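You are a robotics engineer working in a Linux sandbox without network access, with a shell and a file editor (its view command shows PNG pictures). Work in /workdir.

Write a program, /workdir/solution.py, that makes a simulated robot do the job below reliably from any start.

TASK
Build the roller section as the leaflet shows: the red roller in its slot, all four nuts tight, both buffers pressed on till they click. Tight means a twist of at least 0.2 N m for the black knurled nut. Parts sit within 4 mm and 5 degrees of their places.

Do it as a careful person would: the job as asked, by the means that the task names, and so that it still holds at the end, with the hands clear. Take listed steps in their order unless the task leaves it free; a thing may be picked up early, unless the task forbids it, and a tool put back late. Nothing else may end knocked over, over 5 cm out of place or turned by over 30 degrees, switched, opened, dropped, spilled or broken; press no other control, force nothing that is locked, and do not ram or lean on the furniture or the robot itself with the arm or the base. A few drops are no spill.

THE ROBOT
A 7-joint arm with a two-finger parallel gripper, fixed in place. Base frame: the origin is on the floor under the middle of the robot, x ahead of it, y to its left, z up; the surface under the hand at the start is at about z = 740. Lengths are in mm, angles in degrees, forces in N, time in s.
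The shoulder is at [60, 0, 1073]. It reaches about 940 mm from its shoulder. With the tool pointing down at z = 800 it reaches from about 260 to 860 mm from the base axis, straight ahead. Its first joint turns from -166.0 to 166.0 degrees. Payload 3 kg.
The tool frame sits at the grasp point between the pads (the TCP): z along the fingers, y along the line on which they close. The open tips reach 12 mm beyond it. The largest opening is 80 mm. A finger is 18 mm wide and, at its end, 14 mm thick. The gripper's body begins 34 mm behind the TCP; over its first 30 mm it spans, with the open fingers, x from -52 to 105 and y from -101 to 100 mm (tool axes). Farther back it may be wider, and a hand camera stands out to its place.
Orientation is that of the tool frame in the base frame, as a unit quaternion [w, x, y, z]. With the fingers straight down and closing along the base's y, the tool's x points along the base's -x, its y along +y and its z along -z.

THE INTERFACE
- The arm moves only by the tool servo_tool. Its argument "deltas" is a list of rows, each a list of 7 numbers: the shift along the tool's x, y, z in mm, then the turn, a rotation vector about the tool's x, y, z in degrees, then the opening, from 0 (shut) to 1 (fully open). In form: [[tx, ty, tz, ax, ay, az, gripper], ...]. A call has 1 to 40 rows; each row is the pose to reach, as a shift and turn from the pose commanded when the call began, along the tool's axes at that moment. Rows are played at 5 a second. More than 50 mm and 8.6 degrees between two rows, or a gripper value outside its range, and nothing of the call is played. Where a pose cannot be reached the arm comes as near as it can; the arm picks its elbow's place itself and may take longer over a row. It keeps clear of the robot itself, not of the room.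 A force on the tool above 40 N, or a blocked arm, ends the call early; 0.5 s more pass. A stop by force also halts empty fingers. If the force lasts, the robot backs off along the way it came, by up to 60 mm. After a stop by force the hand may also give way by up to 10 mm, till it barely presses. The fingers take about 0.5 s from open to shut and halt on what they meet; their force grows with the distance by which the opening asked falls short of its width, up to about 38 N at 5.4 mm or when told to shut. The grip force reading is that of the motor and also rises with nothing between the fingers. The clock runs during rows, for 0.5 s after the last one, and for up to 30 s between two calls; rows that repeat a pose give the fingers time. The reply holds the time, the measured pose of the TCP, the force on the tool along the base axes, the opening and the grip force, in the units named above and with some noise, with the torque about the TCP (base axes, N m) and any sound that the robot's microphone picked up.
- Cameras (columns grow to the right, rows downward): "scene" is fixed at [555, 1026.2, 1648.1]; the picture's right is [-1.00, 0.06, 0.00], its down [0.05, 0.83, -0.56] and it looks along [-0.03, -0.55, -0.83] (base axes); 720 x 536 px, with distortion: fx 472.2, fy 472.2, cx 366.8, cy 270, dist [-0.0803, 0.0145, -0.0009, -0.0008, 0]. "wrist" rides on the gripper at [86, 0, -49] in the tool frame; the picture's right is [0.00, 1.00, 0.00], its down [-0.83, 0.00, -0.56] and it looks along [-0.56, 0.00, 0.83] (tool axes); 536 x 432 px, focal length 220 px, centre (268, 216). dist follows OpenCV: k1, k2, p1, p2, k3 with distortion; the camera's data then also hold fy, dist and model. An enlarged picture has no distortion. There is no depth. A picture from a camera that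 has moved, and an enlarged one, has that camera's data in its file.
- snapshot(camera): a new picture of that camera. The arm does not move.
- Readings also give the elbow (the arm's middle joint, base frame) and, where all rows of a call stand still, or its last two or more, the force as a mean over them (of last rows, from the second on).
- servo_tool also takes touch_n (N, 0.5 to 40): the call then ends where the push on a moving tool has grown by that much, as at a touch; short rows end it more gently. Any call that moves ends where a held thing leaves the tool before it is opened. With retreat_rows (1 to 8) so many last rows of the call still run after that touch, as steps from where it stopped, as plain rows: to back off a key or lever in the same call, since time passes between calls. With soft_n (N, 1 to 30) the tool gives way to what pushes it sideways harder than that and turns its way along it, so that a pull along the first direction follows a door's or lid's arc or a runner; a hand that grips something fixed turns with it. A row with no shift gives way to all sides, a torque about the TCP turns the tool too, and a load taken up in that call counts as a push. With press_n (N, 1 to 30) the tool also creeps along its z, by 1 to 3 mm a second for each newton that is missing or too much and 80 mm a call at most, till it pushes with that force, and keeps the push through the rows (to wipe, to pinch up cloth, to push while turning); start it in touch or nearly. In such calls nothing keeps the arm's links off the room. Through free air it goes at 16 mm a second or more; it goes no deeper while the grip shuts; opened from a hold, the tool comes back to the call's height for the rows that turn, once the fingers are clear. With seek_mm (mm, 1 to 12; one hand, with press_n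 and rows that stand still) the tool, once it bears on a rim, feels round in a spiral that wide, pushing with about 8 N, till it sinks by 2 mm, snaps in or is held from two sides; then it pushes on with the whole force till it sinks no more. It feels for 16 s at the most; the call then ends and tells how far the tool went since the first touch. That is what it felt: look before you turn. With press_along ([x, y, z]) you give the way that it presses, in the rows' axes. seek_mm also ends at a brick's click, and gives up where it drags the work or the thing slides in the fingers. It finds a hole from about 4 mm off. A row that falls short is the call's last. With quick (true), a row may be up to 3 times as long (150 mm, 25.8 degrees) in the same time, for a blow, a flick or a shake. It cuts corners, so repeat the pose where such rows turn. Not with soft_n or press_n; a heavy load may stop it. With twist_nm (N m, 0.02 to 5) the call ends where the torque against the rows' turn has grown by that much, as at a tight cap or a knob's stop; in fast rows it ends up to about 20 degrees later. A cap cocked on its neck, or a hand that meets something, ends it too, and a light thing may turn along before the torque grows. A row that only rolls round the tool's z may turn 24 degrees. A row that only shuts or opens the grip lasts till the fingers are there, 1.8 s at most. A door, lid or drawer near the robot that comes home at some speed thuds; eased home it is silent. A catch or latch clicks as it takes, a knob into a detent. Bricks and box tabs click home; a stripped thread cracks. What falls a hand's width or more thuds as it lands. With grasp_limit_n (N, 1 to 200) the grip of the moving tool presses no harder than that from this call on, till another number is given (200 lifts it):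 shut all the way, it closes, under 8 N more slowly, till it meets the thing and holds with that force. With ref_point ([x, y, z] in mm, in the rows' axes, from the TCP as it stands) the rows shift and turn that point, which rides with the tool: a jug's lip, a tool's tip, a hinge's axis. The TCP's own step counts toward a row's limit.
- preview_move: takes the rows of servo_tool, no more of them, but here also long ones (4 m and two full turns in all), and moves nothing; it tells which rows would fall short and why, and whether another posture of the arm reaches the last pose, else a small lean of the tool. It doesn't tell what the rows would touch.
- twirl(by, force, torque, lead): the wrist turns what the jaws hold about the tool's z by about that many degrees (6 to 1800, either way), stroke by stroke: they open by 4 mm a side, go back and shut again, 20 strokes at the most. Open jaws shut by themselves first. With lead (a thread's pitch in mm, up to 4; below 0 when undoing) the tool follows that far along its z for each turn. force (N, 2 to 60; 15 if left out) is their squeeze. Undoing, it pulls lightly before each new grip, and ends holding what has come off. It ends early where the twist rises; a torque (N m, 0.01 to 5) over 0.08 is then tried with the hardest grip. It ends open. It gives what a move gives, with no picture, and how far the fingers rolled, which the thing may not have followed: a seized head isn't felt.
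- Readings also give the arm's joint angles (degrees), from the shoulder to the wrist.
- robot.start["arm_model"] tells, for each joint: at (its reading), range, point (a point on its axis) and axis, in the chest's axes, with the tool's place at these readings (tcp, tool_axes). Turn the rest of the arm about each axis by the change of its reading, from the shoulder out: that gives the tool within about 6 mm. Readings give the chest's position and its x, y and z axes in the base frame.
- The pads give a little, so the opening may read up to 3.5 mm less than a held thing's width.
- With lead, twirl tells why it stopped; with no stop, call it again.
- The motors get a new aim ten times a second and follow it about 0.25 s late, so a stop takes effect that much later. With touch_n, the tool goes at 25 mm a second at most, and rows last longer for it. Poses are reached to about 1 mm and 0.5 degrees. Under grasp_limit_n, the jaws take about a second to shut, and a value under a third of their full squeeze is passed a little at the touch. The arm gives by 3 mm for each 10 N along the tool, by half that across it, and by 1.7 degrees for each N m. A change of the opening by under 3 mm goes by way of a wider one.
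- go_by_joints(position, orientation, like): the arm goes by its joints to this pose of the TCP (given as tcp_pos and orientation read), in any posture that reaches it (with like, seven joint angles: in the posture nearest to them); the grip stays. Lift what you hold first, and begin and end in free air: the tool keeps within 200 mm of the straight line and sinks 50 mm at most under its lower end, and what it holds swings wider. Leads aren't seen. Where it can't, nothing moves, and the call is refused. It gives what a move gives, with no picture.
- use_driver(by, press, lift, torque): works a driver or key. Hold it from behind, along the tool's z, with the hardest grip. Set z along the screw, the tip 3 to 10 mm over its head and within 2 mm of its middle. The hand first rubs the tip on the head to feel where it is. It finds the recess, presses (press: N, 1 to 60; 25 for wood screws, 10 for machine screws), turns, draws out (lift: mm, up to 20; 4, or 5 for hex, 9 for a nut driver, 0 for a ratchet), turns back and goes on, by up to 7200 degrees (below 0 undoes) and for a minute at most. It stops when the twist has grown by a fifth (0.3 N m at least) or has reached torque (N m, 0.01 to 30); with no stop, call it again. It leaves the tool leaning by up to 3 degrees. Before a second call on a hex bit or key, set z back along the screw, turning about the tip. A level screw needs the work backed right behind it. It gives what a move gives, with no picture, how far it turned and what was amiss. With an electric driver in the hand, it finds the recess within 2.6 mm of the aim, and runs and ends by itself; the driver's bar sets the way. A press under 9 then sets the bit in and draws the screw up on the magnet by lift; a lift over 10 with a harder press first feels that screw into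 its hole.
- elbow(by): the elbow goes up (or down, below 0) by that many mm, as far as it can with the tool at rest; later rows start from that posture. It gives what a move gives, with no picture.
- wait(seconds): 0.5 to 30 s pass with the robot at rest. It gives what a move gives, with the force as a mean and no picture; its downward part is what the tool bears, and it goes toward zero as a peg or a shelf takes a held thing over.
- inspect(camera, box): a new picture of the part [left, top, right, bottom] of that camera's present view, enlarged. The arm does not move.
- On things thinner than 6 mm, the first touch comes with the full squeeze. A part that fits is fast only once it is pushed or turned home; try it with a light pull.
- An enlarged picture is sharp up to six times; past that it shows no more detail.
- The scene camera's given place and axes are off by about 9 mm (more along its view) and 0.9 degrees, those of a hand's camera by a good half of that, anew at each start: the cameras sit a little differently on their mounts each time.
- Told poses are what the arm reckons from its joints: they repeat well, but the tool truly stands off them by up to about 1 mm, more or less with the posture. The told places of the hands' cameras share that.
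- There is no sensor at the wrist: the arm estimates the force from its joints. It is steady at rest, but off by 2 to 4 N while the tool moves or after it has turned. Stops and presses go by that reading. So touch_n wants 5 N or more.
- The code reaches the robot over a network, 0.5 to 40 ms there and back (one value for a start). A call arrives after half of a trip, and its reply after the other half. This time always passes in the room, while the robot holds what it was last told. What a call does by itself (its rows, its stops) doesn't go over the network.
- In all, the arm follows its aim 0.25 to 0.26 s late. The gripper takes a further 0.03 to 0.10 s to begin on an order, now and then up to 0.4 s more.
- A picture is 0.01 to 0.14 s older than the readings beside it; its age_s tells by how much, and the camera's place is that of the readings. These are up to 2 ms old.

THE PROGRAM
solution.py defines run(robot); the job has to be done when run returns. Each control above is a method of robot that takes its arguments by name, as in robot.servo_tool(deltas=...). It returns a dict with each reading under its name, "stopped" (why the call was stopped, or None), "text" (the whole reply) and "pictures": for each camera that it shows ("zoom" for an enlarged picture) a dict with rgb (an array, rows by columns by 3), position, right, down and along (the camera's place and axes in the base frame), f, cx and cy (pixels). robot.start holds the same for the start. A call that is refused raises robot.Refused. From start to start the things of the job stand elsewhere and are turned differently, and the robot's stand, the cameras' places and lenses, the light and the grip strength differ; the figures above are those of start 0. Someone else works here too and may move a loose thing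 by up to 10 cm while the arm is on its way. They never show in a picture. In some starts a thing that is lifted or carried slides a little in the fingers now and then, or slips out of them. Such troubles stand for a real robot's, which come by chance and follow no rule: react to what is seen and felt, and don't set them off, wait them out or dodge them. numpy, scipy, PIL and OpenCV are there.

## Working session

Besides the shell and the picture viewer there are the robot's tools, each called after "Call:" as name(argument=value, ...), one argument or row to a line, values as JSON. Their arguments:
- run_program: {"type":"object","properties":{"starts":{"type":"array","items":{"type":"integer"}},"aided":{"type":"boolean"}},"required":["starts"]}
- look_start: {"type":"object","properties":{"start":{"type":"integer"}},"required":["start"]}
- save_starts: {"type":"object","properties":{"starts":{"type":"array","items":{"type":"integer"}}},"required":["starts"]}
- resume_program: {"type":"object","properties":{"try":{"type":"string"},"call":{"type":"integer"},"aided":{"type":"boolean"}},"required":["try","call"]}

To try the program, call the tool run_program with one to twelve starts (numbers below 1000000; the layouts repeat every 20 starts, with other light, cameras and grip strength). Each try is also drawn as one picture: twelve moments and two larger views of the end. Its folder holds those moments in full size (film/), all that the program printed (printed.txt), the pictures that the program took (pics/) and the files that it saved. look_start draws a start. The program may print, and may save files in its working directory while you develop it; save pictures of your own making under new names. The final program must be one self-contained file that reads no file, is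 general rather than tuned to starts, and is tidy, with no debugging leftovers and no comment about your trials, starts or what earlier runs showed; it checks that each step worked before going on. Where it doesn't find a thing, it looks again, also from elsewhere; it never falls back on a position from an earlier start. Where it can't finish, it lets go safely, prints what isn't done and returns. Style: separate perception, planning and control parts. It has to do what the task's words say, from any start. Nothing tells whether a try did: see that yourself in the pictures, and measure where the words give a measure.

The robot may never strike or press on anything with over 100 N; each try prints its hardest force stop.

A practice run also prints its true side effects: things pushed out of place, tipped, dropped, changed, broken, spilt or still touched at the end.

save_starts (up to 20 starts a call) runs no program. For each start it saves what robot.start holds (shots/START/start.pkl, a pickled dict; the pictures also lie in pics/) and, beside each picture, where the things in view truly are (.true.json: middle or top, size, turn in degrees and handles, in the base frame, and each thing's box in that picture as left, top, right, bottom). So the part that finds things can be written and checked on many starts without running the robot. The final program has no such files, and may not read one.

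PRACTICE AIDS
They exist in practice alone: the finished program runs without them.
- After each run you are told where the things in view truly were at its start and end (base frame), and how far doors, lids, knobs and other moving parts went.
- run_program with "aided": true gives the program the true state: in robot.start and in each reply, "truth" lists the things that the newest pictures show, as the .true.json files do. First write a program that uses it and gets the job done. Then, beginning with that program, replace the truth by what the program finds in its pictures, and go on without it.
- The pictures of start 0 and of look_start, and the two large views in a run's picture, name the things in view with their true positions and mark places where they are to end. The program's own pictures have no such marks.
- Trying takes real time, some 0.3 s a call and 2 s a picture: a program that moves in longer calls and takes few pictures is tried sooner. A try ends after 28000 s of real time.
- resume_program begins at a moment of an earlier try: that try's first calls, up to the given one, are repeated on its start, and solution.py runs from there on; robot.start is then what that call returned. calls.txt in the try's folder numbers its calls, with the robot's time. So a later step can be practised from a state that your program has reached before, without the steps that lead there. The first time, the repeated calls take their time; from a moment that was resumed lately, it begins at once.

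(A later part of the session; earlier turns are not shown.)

```bash
cd /workdir && cat src/0_geometry.py src/1_perception.py
```

```text
"""Builds the roller section: five rollers, two keeper bars, four nuts and two buffers.

The file has five parts: geometry (poses and the kit's dimensions), perception,
planning, control, and the job that ties them together.
Lengths are in mm, angles in degrees, forces in N.
"""
import collections
import functools
import itertools
import re

import cv2
import numpy as np
from scipy.spatial.transform import Rotation

# ======================================================================================
# Geometry
# ======================================================================================

X, Y, Z = np.eye(3)


class Trouble(Exception):
    """A step did not work out."""


def unit(v):
    v = np.asarray(v, float)
    return v / np.maximum(np.linalg.norm(v, axis=-1, keepdims=True), 1e-9)


def level(v):
    return np.asarray(v, float) * [1, 1, 0]


def turn(rotvec):
    return Rotation.from_rotvec(np.array(rotvec, float), degrees=True).as_matrix()


def rotvec(R):
    return Rotation.from_matrix(R).as_rotvec(degrees=True)


def heading(v):
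    return np.degrees(np.arctan2(v[1], v[0]))


def bearing(angle):
    return np.array([np.cos(np.radians(angle)), np.sin(np.radians(angle)), 0.0])


def wrap(angle, middle=0.0):
    return (angle - middle + 180) % 360 - 180 + middle


def angle_between(a, b):
    return np.degrees(np.arccos(np.clip(unit(a) @ unit(b), -1, 1)))


def shortest_turn(a, b):
    """Rotation vector that takes direction a to direction b."""
    return unit(np.cross(a, b)) * angle_between(a, b)


def grid(xs, ys, zs):
    return np.stack(np.meshgrid(xs, ys, zs, indexing='ij'), axis=-1).reshape(-1, 3).astype(float)


def circle(radius, count=24):
    a = np.arange(count) * 2 * np.pi / count
    return radius * np.column_stack([np.cos(a), np.sin(a), 0 * a])


class Pose:
    """A rigid placement: pose(points) maps local points outward, a @ b chains two."""

    def __init__(self, p=(0, 0, 0), R=None):
        self.p = np.array(p, float)
        self.R = np.eye(3) if R is None else R

    def __call__(self, points):
        return np.asarray(points, float) @ self.R.T + self.p

    def __matmul__(self, other):
        return Pose(self(other.p), self.R @ other.R)

    def local(self, points):
        return (np.asarray(points, float) - self.p) @ self.R

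    def inverse(self):
        return Pose(-self.p @ self.R, self.R.T)

    def shifted(self, by):
        return Pose(self.p + by, self.R)

    def turned(self, by, about=None):
        about = self.p if about is None else about
        return Pose(about + turn(by) @ (self.p - about), turn(by) @ self.R)

    def nudged(self, step):
        """Shifted by step[:3] and turned by step[3:], both in the pose's own axes."""
        return self @ Pose(step[:3], turn(step[3:6]))

    x = property(lambda self: self.R[:, 0])
    y = property(lambda self: self.R[:, 1])
    z = property(lambda self: self.R[:, 2])


def upright(p, yaw=0.0):
    return Pose(p, turn(Z * yaw))


class Solid:
    """A box, or with round_axis a cylinder, for clearance and line-of-sight tests."""

    def __init__(self, pose, half, round_axis=None):
        self.pose, self.half, self.round_axis = pose, np.array(half, float), round_axis

    @staticmethod
    def spanning(pose, low, high, round_axis=None):
        low, high = np.array(low, float), np.array(high, float)
        return Solid(pose @ Pose((low + high) / 2), abs(high - low) / 2, round_axis)

    def distance(self, points):
        q = abs(self.pose.local(points))
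        if self.round_axis is None:
            d = q - self.half
        else:
            k = self.round_axis
            radial = np.linalg.norm(np.delete(q, k, axis=1), axis=1)
            d = np.column_stack([q[:, k] - self.half[k], radial - self.half[k - 1]])
        return np.linalg.norm(np.maximum(d, 0), axis=1) + np.minimum(d.max(axis=1), 0)

    def hides(self, eye, points, grow=0.0):
        start = self.pose.local(eye)
        way = self.pose.local(points) - start
        way[abs(way) < 1e-9] = 1e-9
        a, b = (-self.half - grow - start) / way, (self.half + grow - start) / way
        enter, leave = np.minimum(a, b).max(axis=1), np.maximum(a, b).min(axis=1)
        return (enter < leave) & (leave > 0) & (enter < 1)

    def skin(self, spacing):
        """Points on the surface of the box."""
        q = grid(*[np.linspace(-h, h, int(np.ceil(2 * h / spacing)) + 1) for h in self.half])
        return self.pose(q[(abs(q) > self.half - 1e-6).any(axis=1)])


# The frame's axes: x along the rails towards the buffers, z up from the bench.
BENCH_Z = 740.0
PLATE_HALF, PLATE_TOP = (225.0, 66.0), 6.0
RAIL_Y, RAIL_HALF, RAIL_TOP = 45.0, (200.0, 7.0), 47.0
SLOTS, SLOT_MOUTH, AXLE_Z = 64.0 * np.arange(-2, 3), 6.3, 42.0
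STUD_X, STUD_TOP = 186.0, 66.0
BLOCK_X, BLOCK_HALF_Y, BLOCK_TOP = (204.0, 224.5), 35.5, 50.0
PIN_X, PIN_Y, PIN_TOP = 213.0, 19.0, 68.5
THREAD_PITCH, NUT_TRAVEL, KNURL_PITCH = 1.25, 7.5, 30.0

# The leaflet's axes: x along its foot, y from the foot to the back of its stand, z up.
LEAFLET_HALF, LEAFLET_SHEET, LEAFLET_LEAN, LEAFLET_BASE = 210.0, 300.0, 28.5, 190.0
SHEET = Pose(R=turn(X * (90 - LEAFLET_LEAN)))
TOP_VIEW_MIDDLE, TOP_VIEW_HALF = (128.0, 68.0, 0.0), (76.0, 40.0)


def lathe(profile, count=48):
    return np.vstack([circle(radius, count) + Z * height for radius, height in profile])


def slab(low, high):
    """Corners of a box, with more points between them so that any part of it can be cut off."""
    return grid(*[np.linspace(a, b, int(np.ceil((b - a) / 25)) + 1) for a, b in zip(low, high)])


class Face:
    """A convex shape of one colour, whose outline is sampled at the given spacing and may be ragged."""

    def __init__(self, colour, corners, spacing, ragged=0.12):
        self.colour, self.corners, self.spacing, self.ragged = colour, corners, spacing, ragged
        self.rim = 2 * np.sort(np.ptp(corners, axis=0))[1:].sum()


RAIL_PIECES = list(zip([-RAIL_HALF[0] + 2, *(SLOTS + SLOT_MOUTH)], [*(SLOTS - SLOT_MOUTH), RAIL_HALF[0] - 2]))


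def frame_faces(rail_pieces):
    return [Face('dark', slab((-PLATE_HALF[0], -PLATE_HALF[1], 0), (*PLATE_HALF, PLATE_TOP)), 6),
            Face('steel', slab((BLOCK_X[0], -BLOCK_HALF_Y, BLOCK_TOP), (BLOCK_X[1], BLOCK_HALF_Y, BLOCK_TOP)), 4),
            *[Face('steel', slab((start, y - RAIL_HALF[1], RAIL_TOP), (end, y + RAIL_HALF[1], RAIL_TOP)), 4)
              for start, end in rail_pieces for y in (-RAIL_Y, RAIL_Y)]]


# From afar a slot's two sides are easily mixed up, so the plain frame leaves the slots out.
PLAIN_FRAME, SLOTTED_FRAME = frame_faces([(RAIL_PIECES[0][0], RAIL_PIECES[-1][1])]), frame_faces(RAIL_PIECES)
LEAFLET_FACES = [Face('paper', SHEET(slab((-LEAFLET_HALF, 3, 0), (LEAFLET_HALF, LEAFLET_SHEET, 0))), 8)]


class Kind:
    """A sort of part: how many there are, its size about its middle, the axis it is round about, the shape it
    shows, how much of that outline proves it and how much leaves no doubt about its pose, and the turns about
    its x axis in which it can lie."""

    def __init__(self, name, count, half, round_axis, face, proof, sure, attitudes):
        self.name, self.count, self.half, self.round_axis = name, count, np.array(half, float), round_axis
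        self.faces, self.proof, self.sure, self.attitudes = [face], proof, sure, attitudes


DRUM_LENGTH = 68.0
DRUM = lathe([(22, -34), (24, -32), (24, 32), (22, 34)]) @ turn(X * 90)
GREY_ROLLER = Kind('grey roller', 4, (24, 37, 24), 1, Face('grey', DRUM, 2), 0.45, 0.65, (0, 90))
RED_ROLLER = Kind('red roller', 1, (24, 37, 24), 1, Face('red', DRUM, 2), 0.45, 0.8, (0, 90))
BAR = Kind('keeper bar', 2, (200, 8, 4), None, Face('blue', slab((-200, -8, -4), (200, 8, 4)), 3), 0.55, 0.7, (0, 90))
NUT = Kind('nut', 4, (13, 13, 5.5), 2, Face('black', lathe([(12.6, -5.5), (12.6, 5.5)]), 1, 0.35), 0.55, 0.85, (0, 90))
BUFFER = Kind('buffer', 2, (12, 12, 20), 2, Face('yellow', lathe([(12, -20), (12, 17), (9, 20)]), 1.5), 0.55, 0.9, (0, 90))
ROLLERS = (GREY_ROLLER, RED_ROLLER)
KINDS = (*ROLLERS, BAR, NUT, BUFFER)


class Part:
    """One part where it was seen, with the share of its outline that the pictures bore out."""

    def __init__(self, kind, pose, seen=0.0):
        self.kind, self.pose, self.seen, self.views = kind, pose, seen, []

    def solids(self):
        if self.kind in ROLLERS:
            return [Solid(self.pose, half, 1) for half in ((24, 34, 24), (11, 37, 11), (4, 52, 4))]
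        return [Solid(self.pose, self.kind.half, self.kind.round_axis)]

    def corners(self):
        return self.pose(self.kind.faces[0].corners)

    def overlaps(self, other, views):
        """Whether this part stands on the other's line of sight in most of the views."""
        spine = self.pose(np.linspace(-0.6, 0.6, 7)[:, None] * X * self.kind.half[0])
        eyes = [view.pose.p for view in views if view.shows(spine).any()]
        return np.mean([other.solids()[0].hides(eye, 2 * spine - eye) for eye in eyes] or [0]) > 0.4


def bar_ends(bar):
    along = BAR.faces[0].corners[:, 0]
    return [bar.corners()[along * end > 145] for end in (-1, 1)]


def frame_solids(frame):
    solids = [Solid.spanning(frame, (-PLATE_HALF[0], -PLATE_HALF[1], 0), (*PLATE_HALF, PLATE_TOP)),
              Solid.spanning(frame, (BLOCK_X[0], -BLOCK_HALF_Y, 0), (BLOCK_X[1], BLOCK_HALF_Y, BLOCK_TOP))]
    for side in (-1, 1):
        solids.append(Solid(frame @ Pose((0, side * RAIL_Y, RAIL_TOP / 2)), (*RAIL_HALF, RAIL_TOP / 2)))
        solids.append(Solid(frame @ Pose((PIN_X, side * PIN_Y, PIN_TOP - 10)), (5, 5, 10), 2))
        solids += [Solid(frame @ Pose((x, side * RAIL_Y, STUD_TOP - 10)), (4, 4, 10), 2)
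                   for x in (-STUD_X, STUD_X)]
    return solids


def leaflet_solids(leaflet):
    return [Solid.spanning(leaflet @ SHEET, (-LEAFLET_HALF, 0, -20), (LEAFLET_HALF, LEAFLET_SHEET, 0)),
            Solid.spanning(leaflet, (-LEAFLET_HALF, 0, 0), (LEAFLET_HALF, LEAFLET_BASE, 4))]


# The hand, in the tool's axes.
TIP, FULL_OPENING, HAND_CAMERA = 12.0, 80.0, (86.0, 0.0, -49.5)
HAND_BODY = [((-31, -101, -100), (31, 101, -34)),
             ((64, -18, -78), (106, 18, -34)),
             ((30, -10, -125), (90, 10, -70)),
             ((-66, -20, -105), (-35, 20, -52)),
             ((-50, -90, -165), (50, 60, -100)),
             ((-52, -52, -260), (52, 52, -165))]


def finger_solids(tool, opening):
    solids = []
    for side in (-1, 1):
        inner = side * opening / 2
        solids.append(Solid.spanning(tool, (-9, inner, -8), (9, inner + side * 14.5, TIP)))
        solids.append(Solid.spanning(tool, (-10, inner + side * 4, -21), (10, inner + side * 20, -8)))
        solids.append(Solid.spanning(tool, (-11, inner, -34), (11, inner + side * 27, -21)))
    return solids


def hand_solids(tool, opening):
    return [Solid.spanning(tool, *span) for span in HAND_BODY] + finger_solids(tool, opening)



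# ======================================================================================
# Perception
# ======================================================================================

BENCH_RGB = np.array([0.90, 1.0, 0.88])
# Ranges of lightness, red over blue and green over both, each as (low, high, softness).
COLOURS = {
    'bench': ((0.3, 9, 0.1), (-0.1, 0.13, 0.06), (0.07, 0.2, 0.03)),
    'paper': ((0.55, 9, 0.15), (0.05, 0.27, 0.04), (-0.02, 0.075, 0.03)),
    'steel': ((0.85, 9, 0.7), (-0.3, 0.3, 0.1), (-0.1, 0.09, 0.06)),
    'dark': ((-9, 0.58, 0.25), (-0.4, 0.3, 0.2), (-0.2, 0.12, 0.08)),
    'black': ((-9, 0.48, 0.2), (-0.4, 0.65, 0.2), (-0.2, 0.12, 0.08)),
    'grey': ((0.27, 1.15, 0.14), (-0.25, 0.09, 0.08), (-0.1, 0.06, 0.04)),
    'lit grey': ((0.47, 1.15, 0.2), (-0.25, 0.09, 0.08), (-0.1, 0.06, 0.04)),
    'wood': ((0.3, 9, 0.1), (0.38, 1.0, 0.15), (0.0, 0.22, 0.06)),
    'yellow': ((0.15, 9, 0.1), (0.8, 9, 0.3), (0.27, 9, 0.15)),
    'red': ((0.15, 9, 0.1), (0.55, 9, 0.4), (-9, -0.25, 0.2)),
    'blue': ((0.1, 9, 0.1), (-9, -0.5, 0.4), (-9, 9, 1)),
}


def likeness(colour, rgb):
    """How well balanced pixels fit a colour's name, from 0 to 1."""
    r, g, b = np.moveaxis(rgb + 0.03, -1, 0)
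    fit = 1.0
    for value, (low, high, soft) in zip(((r + g + b) / 3, np.log(r / b), np.log(g * g / (r * b)) / 2), COLOURS[colour]):
        fit = fit * np.clip(np.minimum(value - low, high - value) / soft + 0.5, 0, 1)
    return fit


def told_pose(picture):
    axes = np.column_stack([picture[key] for key in ('right', 'down', 'along')])
    return Pose(picture['position'], Rotation.from_matrix(axes).as_matrix())


class Camera:
    """A camera's gain for each colour, and the correction that takes its told pose to its true one."""

    def __init__(self, name, picture):
        self.name, self.picture, self.on_hand = name, picture, name == 'wrist'
        self.gain, self.correction = None, Pose()
        self.samples, self.mount, self.offset = [], Pose(HAND_CAMERA), np.zeros(3)

    def learn_mount(self, picture, tool):
        """The hand camera's told pose is the tool's with a mount on it, plus an offset that is fixed in the room."""
        self.samples.append((tool, told_pose(picture)))
        rows = [np.hstack([tool.R, np.eye(3)]) for tool, _ in self.samples] + [0.1 * np.eye(3, 6)]
        misfits = [told.p - tool(HAND_CAMERA) for tool, told in self.samples] + [np.zeros(3)]
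        shift, self.offset = np.linalg.lstsq(np.vstack(rows), np.concatenate(misfits))[0].reshape(2, 3)
        axes = Rotation.from_matrix([tool.R.T @ told.R for tool, told in self.samples]).mean().as_matrix()
        self.mount = Pose(HAND_CAMERA + shift, axes)

    def tool_at(self, picture):
        return told_pose(picture).shifted(-self.offset) @ self.mount.inverse()


class View:
    """One picture, with where it was taken from and what of the robot stood in its way."""

    def __init__(self, camera, picture, told, blockers, weight=1.0):
        self.camera, self.told, self.blockers, self.weight = camera, told, blockers, weight
        self.rgb = cv2.GaussianBlur(np.asarray(picture['rgb'], np.float32), (0, 0), 0.7)
        self.size = np.array(self.rgb.shape[1::-1])
        self.focal = np.array([picture['f'], picture.get('fy', picture['f'])])
        self.centre = np.array([picture['cx'], picture['cy']]) - 0.5
        self.dist, self.gain = picture.get('dist'), camera.gain

    pose = property(lambda self: self.told.shifted(-self.camera.offset) @ self.camera.correction)

    def project(self, points):
        q = self.pose.local(points)
        xy = q[..., :2] / np.maximum(q[..., 2:], 1.0)
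        if self.dist is not None:
            k1, k2, p1, p2, k3 = self.dist
            r2 = np.minimum((xy ** 2).sum(axis=-1, keepdims=True), 1.5)
            skew = 2 * (xy @ [p2, p1])[..., None]
            xy = xy * (1 + r2 * (k1 + r2 * (k2 + r2 * k3)) + skew) + r2 * [p2, p1]
        return xy * self.focal + self.centre

    def scale(self, points):
        """Pixels per mm at the points."""
        return self.focal[0] / np.maximum(self.pose.local(points)[..., 2], 1.0)
< truncated lines 366-432 >
...      for colour in set(colours):
            own[colours == colour] = likeness(colour, rgb[colours == colour])
        steps = self.STEPS[7:-3]

        def along(values, shift):
            return values[:, 7 + shift:7 + shift + len(steps)]

        contrast = np.linalg.norm(along(rgb, 1) - along(rgb, -1), axis=2)
        offset = pitch[:, None] * steps / np.maximum(reach * self.scale, 2.5)[:, None]
        inside = np.max([along(own, -2), along(own, -3), 0.4 * along(own, -7)], axis=0)
        outside = np.minimum(along(own, 2), along(own, 3))
        merit = np.sqrt(contrast) * inside * (1 - 0.75 * outside) * np.exp(-offset ** 2) * (abs(offset) <= 1)
        rows, best = np.arange(len(rgb)), merit.argmax(axis=1).clip(3, merit.shape[1] - 4)
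        found = (merit[rows, best] > 0.05) & (contrast[rows, best] > 0.05)
        for _ in range(2):
            best = best + np.stack([contrast[rows, best + k] for k in (-1, 0, 1)]).argmax(axis=0) - 1
        before, peak, after = (contrast[rows, best + k] for k in (-1, 0, 1))
        shift = np.clip((after - before) / np.maximum(4 * peak - 2 * before - 2 * after, 1e-6), -0.5, 0.5)
        self.targets = self.targets + (pitch * (steps[best] + shift))[:, None] * self.normals
        self.points, self.normals, self.targets, self.scale = (
            array[found] for array in (self.points, self.normals, self.targets, self.scale))

    def misfit(self, pose, swell):
        """How far the outline, swollen by so many mm, lies outside the edges, in units of their noise."""
        pixels = ((self.view.project(pose(self.points)) - self.targets) * self.normals).sum(axis=1)
        return (pixels + swell * self.scale) / self.noise


def align(views, faces, place, spread, solids, reaches):
    """Finds the values x, each expected within its spread of zero, for which the faces at place(x) fit
    the edges in the views. Returns that pose and the share of the visible outline that bears it out."""
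    spread = np.append(spread, 0.25)
    x = np.zeros(len(spread))
    for reach in reaches:
        pose = place(x[:-1] * spread[:-1])
        traces = [Trace(view, pose, faces, solids(pose), reach) for view in views]

        def misfit(values):
            placed = place(values[:-1] * spread[:-1])
            return np.concatenate([trace.misfit(placed, values[-1] * spread[-1]) for trace in traces])

        errors = misfit(x)
        slopes = np.column_stack([(misfit(x + 0.01 * axis) - errors) / 0.01 for axis in np.eye(len(x))])
        tolerance = np.concatenate([np.maximum(reach * t.scale / t.noise / 3, 1.5) for t in traces])
        trust = np.concatenate([np.full(len(t.points), t.view.weight * min(1, 40 / max(t.shown, 1))) for t in traces])
        step = np.zeros(len(x))
        for _ in range(6):
            weights = trust / tolerance / (1 + ((errors + slopes @ step) / tolerance) ** 2) ** 2
            step = -np.linalg.solve(slopes.T * weights @ slopes + np.eye(len(x)), slopes.T * weights @ errors + x)
        x += step
        x[-1] = np.clip(x[-1], -1.5, 1.5)
    matched = np.sum(abs(misfit(x)) < 4)
    shown = sum(trace.shown for trace in traces)
    return place(x[:-1] * spread[:-1]), matched / max(shown, 1) * min(1, 4 * sum(t.share for t in traces))


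WIDE, NARROW = (12, 8, 5, 3, 2, 1.5), (4, 2.5, 1.5, 1.2)
# How high above the bench a loose part's underside may be: on a holder, hung between the rails, on top of the frame.
LEVELS = (7, 24, 52)


def refit(views, kind, pose, doubt, solids, reaches):
    """The part of that kind near pose as the views show it. doubt is how far off pose may be: in mm sideways,
    in mm up or down, and in degrees."""
    spread = np.repeat(np.array(doubt, float), (2, 1, 3))
    if kind.round_axis is not None:
        spread[3 + kind.round_axis] = 0

    def place(x):
        return Pose(pose.p + x[:3], pose.R @ turn(x[3:]))

    return Part(kind, *align(views, kind.faces, place, spread, lambda _: solids, reaches))


class Chart:
    """A map of a level rectangle of the bench, on which patterns of colour are sought."""

    def __init__(self, pose, half, cell):
        self.pose, self.half, self.cell = pose, np.array(half), cell
        xs, ys = (np.arange(-h, h + cell / 2, cell) for h in half)
        self.shape, self.points = (len(xs), len(ys)), pose(grid(xs, ys, (0,)))

    def paint(self, views, colour, height, solids=()):
        """How much of the colour the views show at that height: from -1 to 1, and 0 where none sees it."""
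        points = self.points + self.pose.z * height
        total, count = np.zeros(self.shape), np.zeros(self.shape)
        for view in views:
            shown = view.shows(points, solids).reshape(self.shape)
            total += shown * (2 * likeness(colour, view.sample(view.project(points).reshape(*self.shape, 2))) - 1)
            count += shown
        return (total / np.maximum(count, 1)).astype(np.float32)

    def gaps(self, taken):
        """Each cell's distance from the nearest one that is taken."""
        return self.cell * (cv2.distanceTransform((~taken).astype(np.uint8), cv2.DIST_L2, 3) - 0.5)

    def kernel(self, patches, yaw):
        size = int(max(np.hypot(*np.max(np.abs([low, high]), axis=0)) for low, high, _ in patches) / self.cell) + 1
        steps = np.arange(-size, size + 1) * self.cell
        q = (grid(steps, steps, (0,)) @ turn(Z * yaw))[:, :2]
        label = np.full(len(q), -1)
        for index, (low, high, _) in enumerate(patches):
            label[((q >= low) & (q <= high)).all(axis=1)] = index
        kernel = sum(weight * (label == k) / max(np.sum(label == k), 1) for k, (*_, weight) in enumerate(patches))
        return kernel.reshape(len(steps), -1).astype(np.float32)

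    def matches(self, views, pattern, yaws, spacing, solids=()):
        """Yields the poses that suit a pattern, best first. Its layers are (colour, height, patches), and a
        patch is (low corner, high corner, weight); later patches cover earlier ones."""
        layers = [(self.paint(views, colour, height, solids), patches) for colour, height, patches in pattern]
        scores = np.array([sum(cv2.filter2D(paint, -1, self.kernel(patches, yaw), borderType=cv2.BORDER_CONSTANT)
                               for paint, patches in layers).ravel() for yaw in yaws])
        best = scores.max(axis=0) / sum(abs(patch[2]) for _, patches in layers for patch in patches)
        while best.max() > 0.15:
            k = best.argmax()
            pose = Pose(self.points[k], self.pose.R @ turn(Z * yaws[scores[:, k].argmax()]))
            yield pose
            best[(abs(pose.local(self.points)[:, :2]) <= spacing).all(axis=1)] = 0


FRAME_PATTERN = [
    ('bench', 15, [((-265, -110), (265, 110), 1), ((-235, -80), (235, 80), 0)]),
    ('dark', 15, [((-250, -95), (250, 95), -1), ((-220, -66), (220, 66), 0), ((-190, -25), (190, 25), 1)]),
    ('steel', RAIL_TOP, [((-195, -52), (195, -38), 0.5), ((-195, 38), (195, 52), 0.5),
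                         ((204, -30), (222, 30), 0.4), ((-222, -30), (-204, 30), -0.4)])]


def leaflet_pattern():
    layers = [('paper', 0, [((-LEAFLET_HALF, -20), (LEAFLET_HALF, -2), -1)])]
    for height in (10, 50, 100):
        y = height * np.tan(np.radians(LEAFLET_LEAN))
        layers.append(('paper', height, [((-LEAFLET_HALF - 30, y - 6), (LEAFLET_HALF + 30, y + 6), -0.4),
                                         ((-LEAFLET_HALF, y - 6), (LEAFLET_HALF, y + 6), 0.6)]))
    return layers


def spot_frame(view, chart):
    """Roughly where the frame stands, or None. The likeliest places by colour are tried against the edges."""
    matches = itertools.islice(chart.matches([view], FRAME_PATTERN, np.arange(0, 360, 4), (50, 50)), 8)
    fits = [align([view], PLAIN_FRAME, pose.nudged, (15, 15, 4, 0.1, 0.1, 3), frame_solids, (14, 10, 7, 4))
            for pose in matches]
    pose, seen = max(fits, key=lambda fit: fit[1], default=(None, 0))
    return upright((*pose.p[:2], BENCH_Z), heading(pose.x)) if seen > 0.55 else None


def fit_frame(views, faces, frame, spread, camera_spread, reaches):
    """Fits the frame to one camera's views, and with it that camera's correction."""
    camera, correction = views[0].camera, views[0].camera.correction

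    def place(x):
        camera.correction = correction.nudged(x[6:])
        return frame.nudged(x[:6])

    return align(views, faces, place, np.concatenate([spread, camera_spread]), frame_solids, reaches)


def true_up_wrist(views, frame):
    """Fits the frame and the hand camera to each other. Returns the frame's pose and how well it is borne out."""
    frame = upright((*frame.p[:2], BENCH_Z), heading(frame.x))
    for faces, reaches in ((PLAIN_FRAME, (14, 10, 7, 4, 2.5)), (SLOTTED_FRAME, (2.5, 1.5, 1.5))):
        frame, seen = fit_frame(views, faces, frame, (10, 10, 0.1, 0.05, 0.05, 2), (5, 5, 7, 0.6, 0.6, 0.6), reaches)
    return frame, seen


def aim_scene(view, frame):
    """Corrects the scene camera roughly, so that it sees the frame where the frame is."""
    apparent = spot_frame(view, Chart(frame, (300, 300), 6)) or frame
    view.camera.correction = view.told.inverse() @ frame @ apparent.inverse() @ view.pose


def true_up_scene(views, frame):
    """Fits the scene camera to the frame: first to its plate, and at last to its upper faces alone."""
    stages = (PLAIN_FRAME[:2], (12, 10, 8, 5)), (PLAIN_FRAME, (5, 3, 2)), (SLOTTED_FRAME[1:], (3, 2, 1.5, 1.5))
    for faces, reaches in stages:
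        fit_frame(views, faces, frame, np.zeros(6), (8, 8, 15, 0.8, 0.8, 0.8), reaches)


def find_leaflet(views, chart):
    """The leaflet's stand, from views of its front, or None."""
    for pose in itertools.islice(chart.matches(views, leaflet_pattern(), np.arange(0, 360, 3), (100, 100)), 5):
        pose, seen = align(views, LEAFLET_FACES, pose.nudged, (15, 15, 1, 0.3, 0.1, 3), lambda _: (), (20, 12, 6, 3, 2))
        if seen > 0.55:
            return pose
    return None


def read_red_slot(views, leaflet):
    """The slot in which the leaflet's view from above shows the red roller, or None."""
    chart = Chart(leaflet @ SHEET @ Pose(TOP_VIEW_MIDDLE), TOP_VIEW_HALF, 0.5)
    across = chart.pose.local(chart.points)[:, 0]
    bars, red, buffers = (across[chart.paint(views, colour, 0).ravel() > 0] for colour in ('blue', 'red', 'yellow'))
    if len(bars) < 400 or len(red) < 200 or len(buffers) < 30:
        return None
    left, right = np.percentile(bars, [0.5, 99.5])
    middle = (left + right) / 2
    along = (np.median(red) - middle) / (right - left) * 2 * (STUD_X - NUT.half[0]) * np.sign(np.median(buffers) - middle)
    slot = int(abs(SLOTS - along).argmin())
    return slot if abs(SLOTS[slot] - along) < 20 else None


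def candidates(views, kind, count, chart, world):
    """Yields, for each level and attitude in which a part of the kind can lie, the likeliest few on the chart."""
    screens = leaflet_solids(world.leaflet) + world.assembly()
    colours = ('grey', 'lit grey') if kind is GREY_ROLLER else (kind.faces[0].colour,)
    for tipped, rise, colour in itertools.product(kind.attitudes, LEVELS, colours):
        half = abs(turn(X * tipped) @ kind.half)
        core = np.maximum(half[:2] - 3, 4)
        pattern = [(colour, rise + half[2],
                    [(-half[:2] - 11, half[:2] + 11, -0.7), (-half[:2] - 3, half[:2] + 3, 0), (-core, core, 1)])]
        yaws = [0] if half[0] == half[1] else np.arange(0, 180, 2 if kind is BAR else 15)
        matches = chart.matches(views, pattern, yaws, (2 * half[0] - 8, 2 * half[1] + 2), screens)
        fits = [refit(views, kind, pose @ Pose(Z * (rise + half[2]), turn(X * tipped)), (6, 6, 5), screens, WIDE)
                for pose in itertools.islice((pose for pose in matches if world.in_range(pose.p)), count)]
        yield [part for part in fits if part.seen > kind.proof and world.has_room_for(part)]


def find_parts(views, kind, count, chart, world):
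    """Up to count loose parts of a kind. The usual ways for them to lie are tried first."""
    pool, parts = [], []
    for more in candidates(views, kind, count + 7, chart, world) if count else ():
        pool, parts = sorted(pool + more, key=world.credit, reverse=True), []
        for part in pool:
            if not any(part.overlaps(other, views) for other in parts + world.fitted if other.kind is kind):
                parts.append(part)
        if len(parts) >= count and world.credit(parts[count - 1]) > kind.sure:
            break
    return parts[:count]


def measure(views, part, world):
    """A loose part's pose from close views. If it does not lie as it seemed to, the spot is searched afresh."""
    kind, solids = part.kind, world.solids(without=part)

    def best_fit(guesses):
        turns = {BAR: (0, 90), BUFFER: (0, 180)}.get(kind, (0,))
        starts = [squared(Part(kind, guess.pose @ Pose(R=turn(X * angle))), 45 if kind is BAR else 10)
                  for guess in guesses for angle in turns]
        fits = [refit(views, kind, start.pose, (5, 5, 4), solids, WIDE)
                for start in starts if kind is not BUFFER or start.pose.z[2] > -0.7]
        return max(fits, key=lambda fit: fit.seen)

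    found = best_fit([part])
    if found.seen < kind.sure and kind is not BAR:
        spot = Chart(upright((*part.pose.p[:2], BENCH_Z)), (2.5 * max(kind.half),) * 2, 2)
        others = [other for more in candidates(views, kind, 2, spot, world) for other in more
                  if np.linalg.norm(level(other.pose.p - part.pose.p)) < 30]
        found = best_fit([part, *others])
    return squared(found, 12 if kind is BAR else 4)


def squared(part, within):
    """The part set level, if it is within so many degrees of that; a bar keeps the slope of its length."""
    up = unit(Z - part.pose.x * part.pose.x[2]) if part.kind is BAR else Z
    tip = min((shortest_turn(axis, up) for axis in (*part.pose.R.T, *-part.pose.R.T)), key=np.linalg.norm)
    return Part(part.kind, part.pose.turned(tip), part.seen) if np.linalg.norm(tip) <= within else part


class Wood:
    """Where the racks, the rest and the tray are."""

    TOP = 12.0

    def __init__(self, views, chart, solids):
        self.chart, self.gaps = chart, chart.gaps(chart.paint(views, 'wood', self.TOP, solids) >= 0.2)

    def distance(self, points):
        q = self.chart.pose.local(points)
        cells = np.clip(np.round((q[:, :2] + self.chart.half) / self.chart.cell), 0, np.array(self.chart.shape) - 1)
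        return np.maximum(self.gaps[tuple(cells.astype(int).T)], q[:, 2] - self.TOP)


def open_spots(views, chart, solids):
    """A few roomy places on the bare bench that are easy to reach."""
    room = chart.gaps(chart.paint(views, 'bench', 0, solids) < 0.1).ravel()
    room[abs(np.linalg.norm(level(chart.points - SHOULDER), axis=1) - 570) > 150] = 0
    spots = []
    while room.max() > 50 and len(spots) < 4:
        spots.append(chart.points[room.argmax()])
        room[np.linalg.norm(chart.points - spots[-1], axis=1) < 100] = 0
    return spots
```

```bash
cd /workdir && sed -n 80,152p src/1_perception.py
```

```text
    def scale(self, points):
        """Pixels per mm at the points."""
        return self.focal[0] / np.maximum(self.pose.local(points)[..., 2], 1.0)

    def shows(self, points, solids=()):
        pixels, eye = self.project(points), self.pose.p
        shown = ((pixels > 3) & (pixels < self.size - 4)).all(axis=1)
        nearer = points + 4 * unit(eye - points)
        for solid in (*self.blockers, *solids):
            if shown.any():
                shown[shown] = ~solid.hides(eye, nearer[shown], 0.7)
        return shown

    def sample(self, pixels):
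        """Balanced colours at a two-dimensional array of pixels."""
        return self.gain * cv2.remap(self.rgb, pixels.astype(np.float32), None, cv2.INTER_LINEAR,
                                     borderMode=cv2.BORDER_REPLICATE)

    def balance(self, bench_points):
        """Sets the gains so that the bench has its usual colour, if enough of it shows."""
        points = bench_points[self.shows(bench_points)]
        if len(points) < 40:
            return
        self.gain = 1.0
        raw = self.sample(self.project(points)[None])[0] + 1
        green = np.log(raw[:, 1] ** 2 / (raw[:, 0] * raw[:, 2])) / 2
        bench = (green > 0.06) & (green < 0.25) & (raw[:, 1] > 0.95 * raw[:, 0]) & (raw[:, 1] > 90)
        if bench.sum() >= 30 or self.camera.gain is None:
            self.camera.gain = BENCH_RGB / np.median(raw[bench] if bench.sum() >= 30 else raw, axis=0)
        self.gain = self.camera.gain


class Trace:
    """The edges that one view shows near the outlines of a model's convex faces."""

    STEPS = np.arange(-27, 24)

    def __init__(self, view, pose, faces, solids, reach):
        self.view = view
        outlines = [self.outline(pose, face) for face in faces]
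        points, normals = (np.vstack(column) for column in zip(*outlines))
        colours = np.repeat([face.colour for face in faces], [len(o[0]) for o in outlines])
        shown = view.shows(pose(points), solids)
        self.points, self.normals, self.shown = points[shown], normals[shown], shown.sum()
        self.share = self.shown / sum(face.rim / face.spacing for face in faces)
        self.targets, self.scale = view.project(pose(self.points)), view.scale(pose(self.points))
        if self.shown:
            self.search(colours[shown], reach)
        self.noise = np.hypot(0.35, max(faces[0].ragged, 0 if view.camera.on_hand else 0.3) * self.scale)

    def outline(self, pose, face):
        corners = face.corners[self.view.pose.local(pose(face.corners))[:, 2] > 8]
        if len(corners) < 3:
            return np.zeros((0, 3)), np.zeros((0, 2))
        pixels = self.view.project(pose(corners))
        ring = cv2.convexHull(pixels.astype(np.float32), returnPoints=False)[:, 0]
        ring = np.append(ring, ring[0])
        run = np.append(0, np.cumsum(np.linalg.norm(np.diff(corners[ring], axis=0), axis=1)))
        at = np.arange(face.spacing / 2, run[-1], face.spacing)
        points = np.column_stack([np.interp(at, run, corners[ring, k]) for k in range(3)])
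        tangents = unit(np.diff(pixels[ring], axis=0))[np.searchsorted(run, at) - 1]
        return points, tangents[:, ::-1] * [1, -1]

    def search(self, colours, reach):
        """Moves each target along its normal to the best edge, and drops those that find none."""
        pitch = np.maximum(max(reach / 20, 0.25) * self.scale, 0.6)
        lines = self.targets[:, None] + (pitch[:, None] * self.STEPS)[..., None] * self.normals[:, None]
        rgb = self.view.sample(lines)
        own = np.zeros(rgb.shape[:2])
        for colour in set(colours):
            own[colours == colour] = likeness(colour, rgb[colours == colour])
        steps = self.STEPS[7:-3]
```

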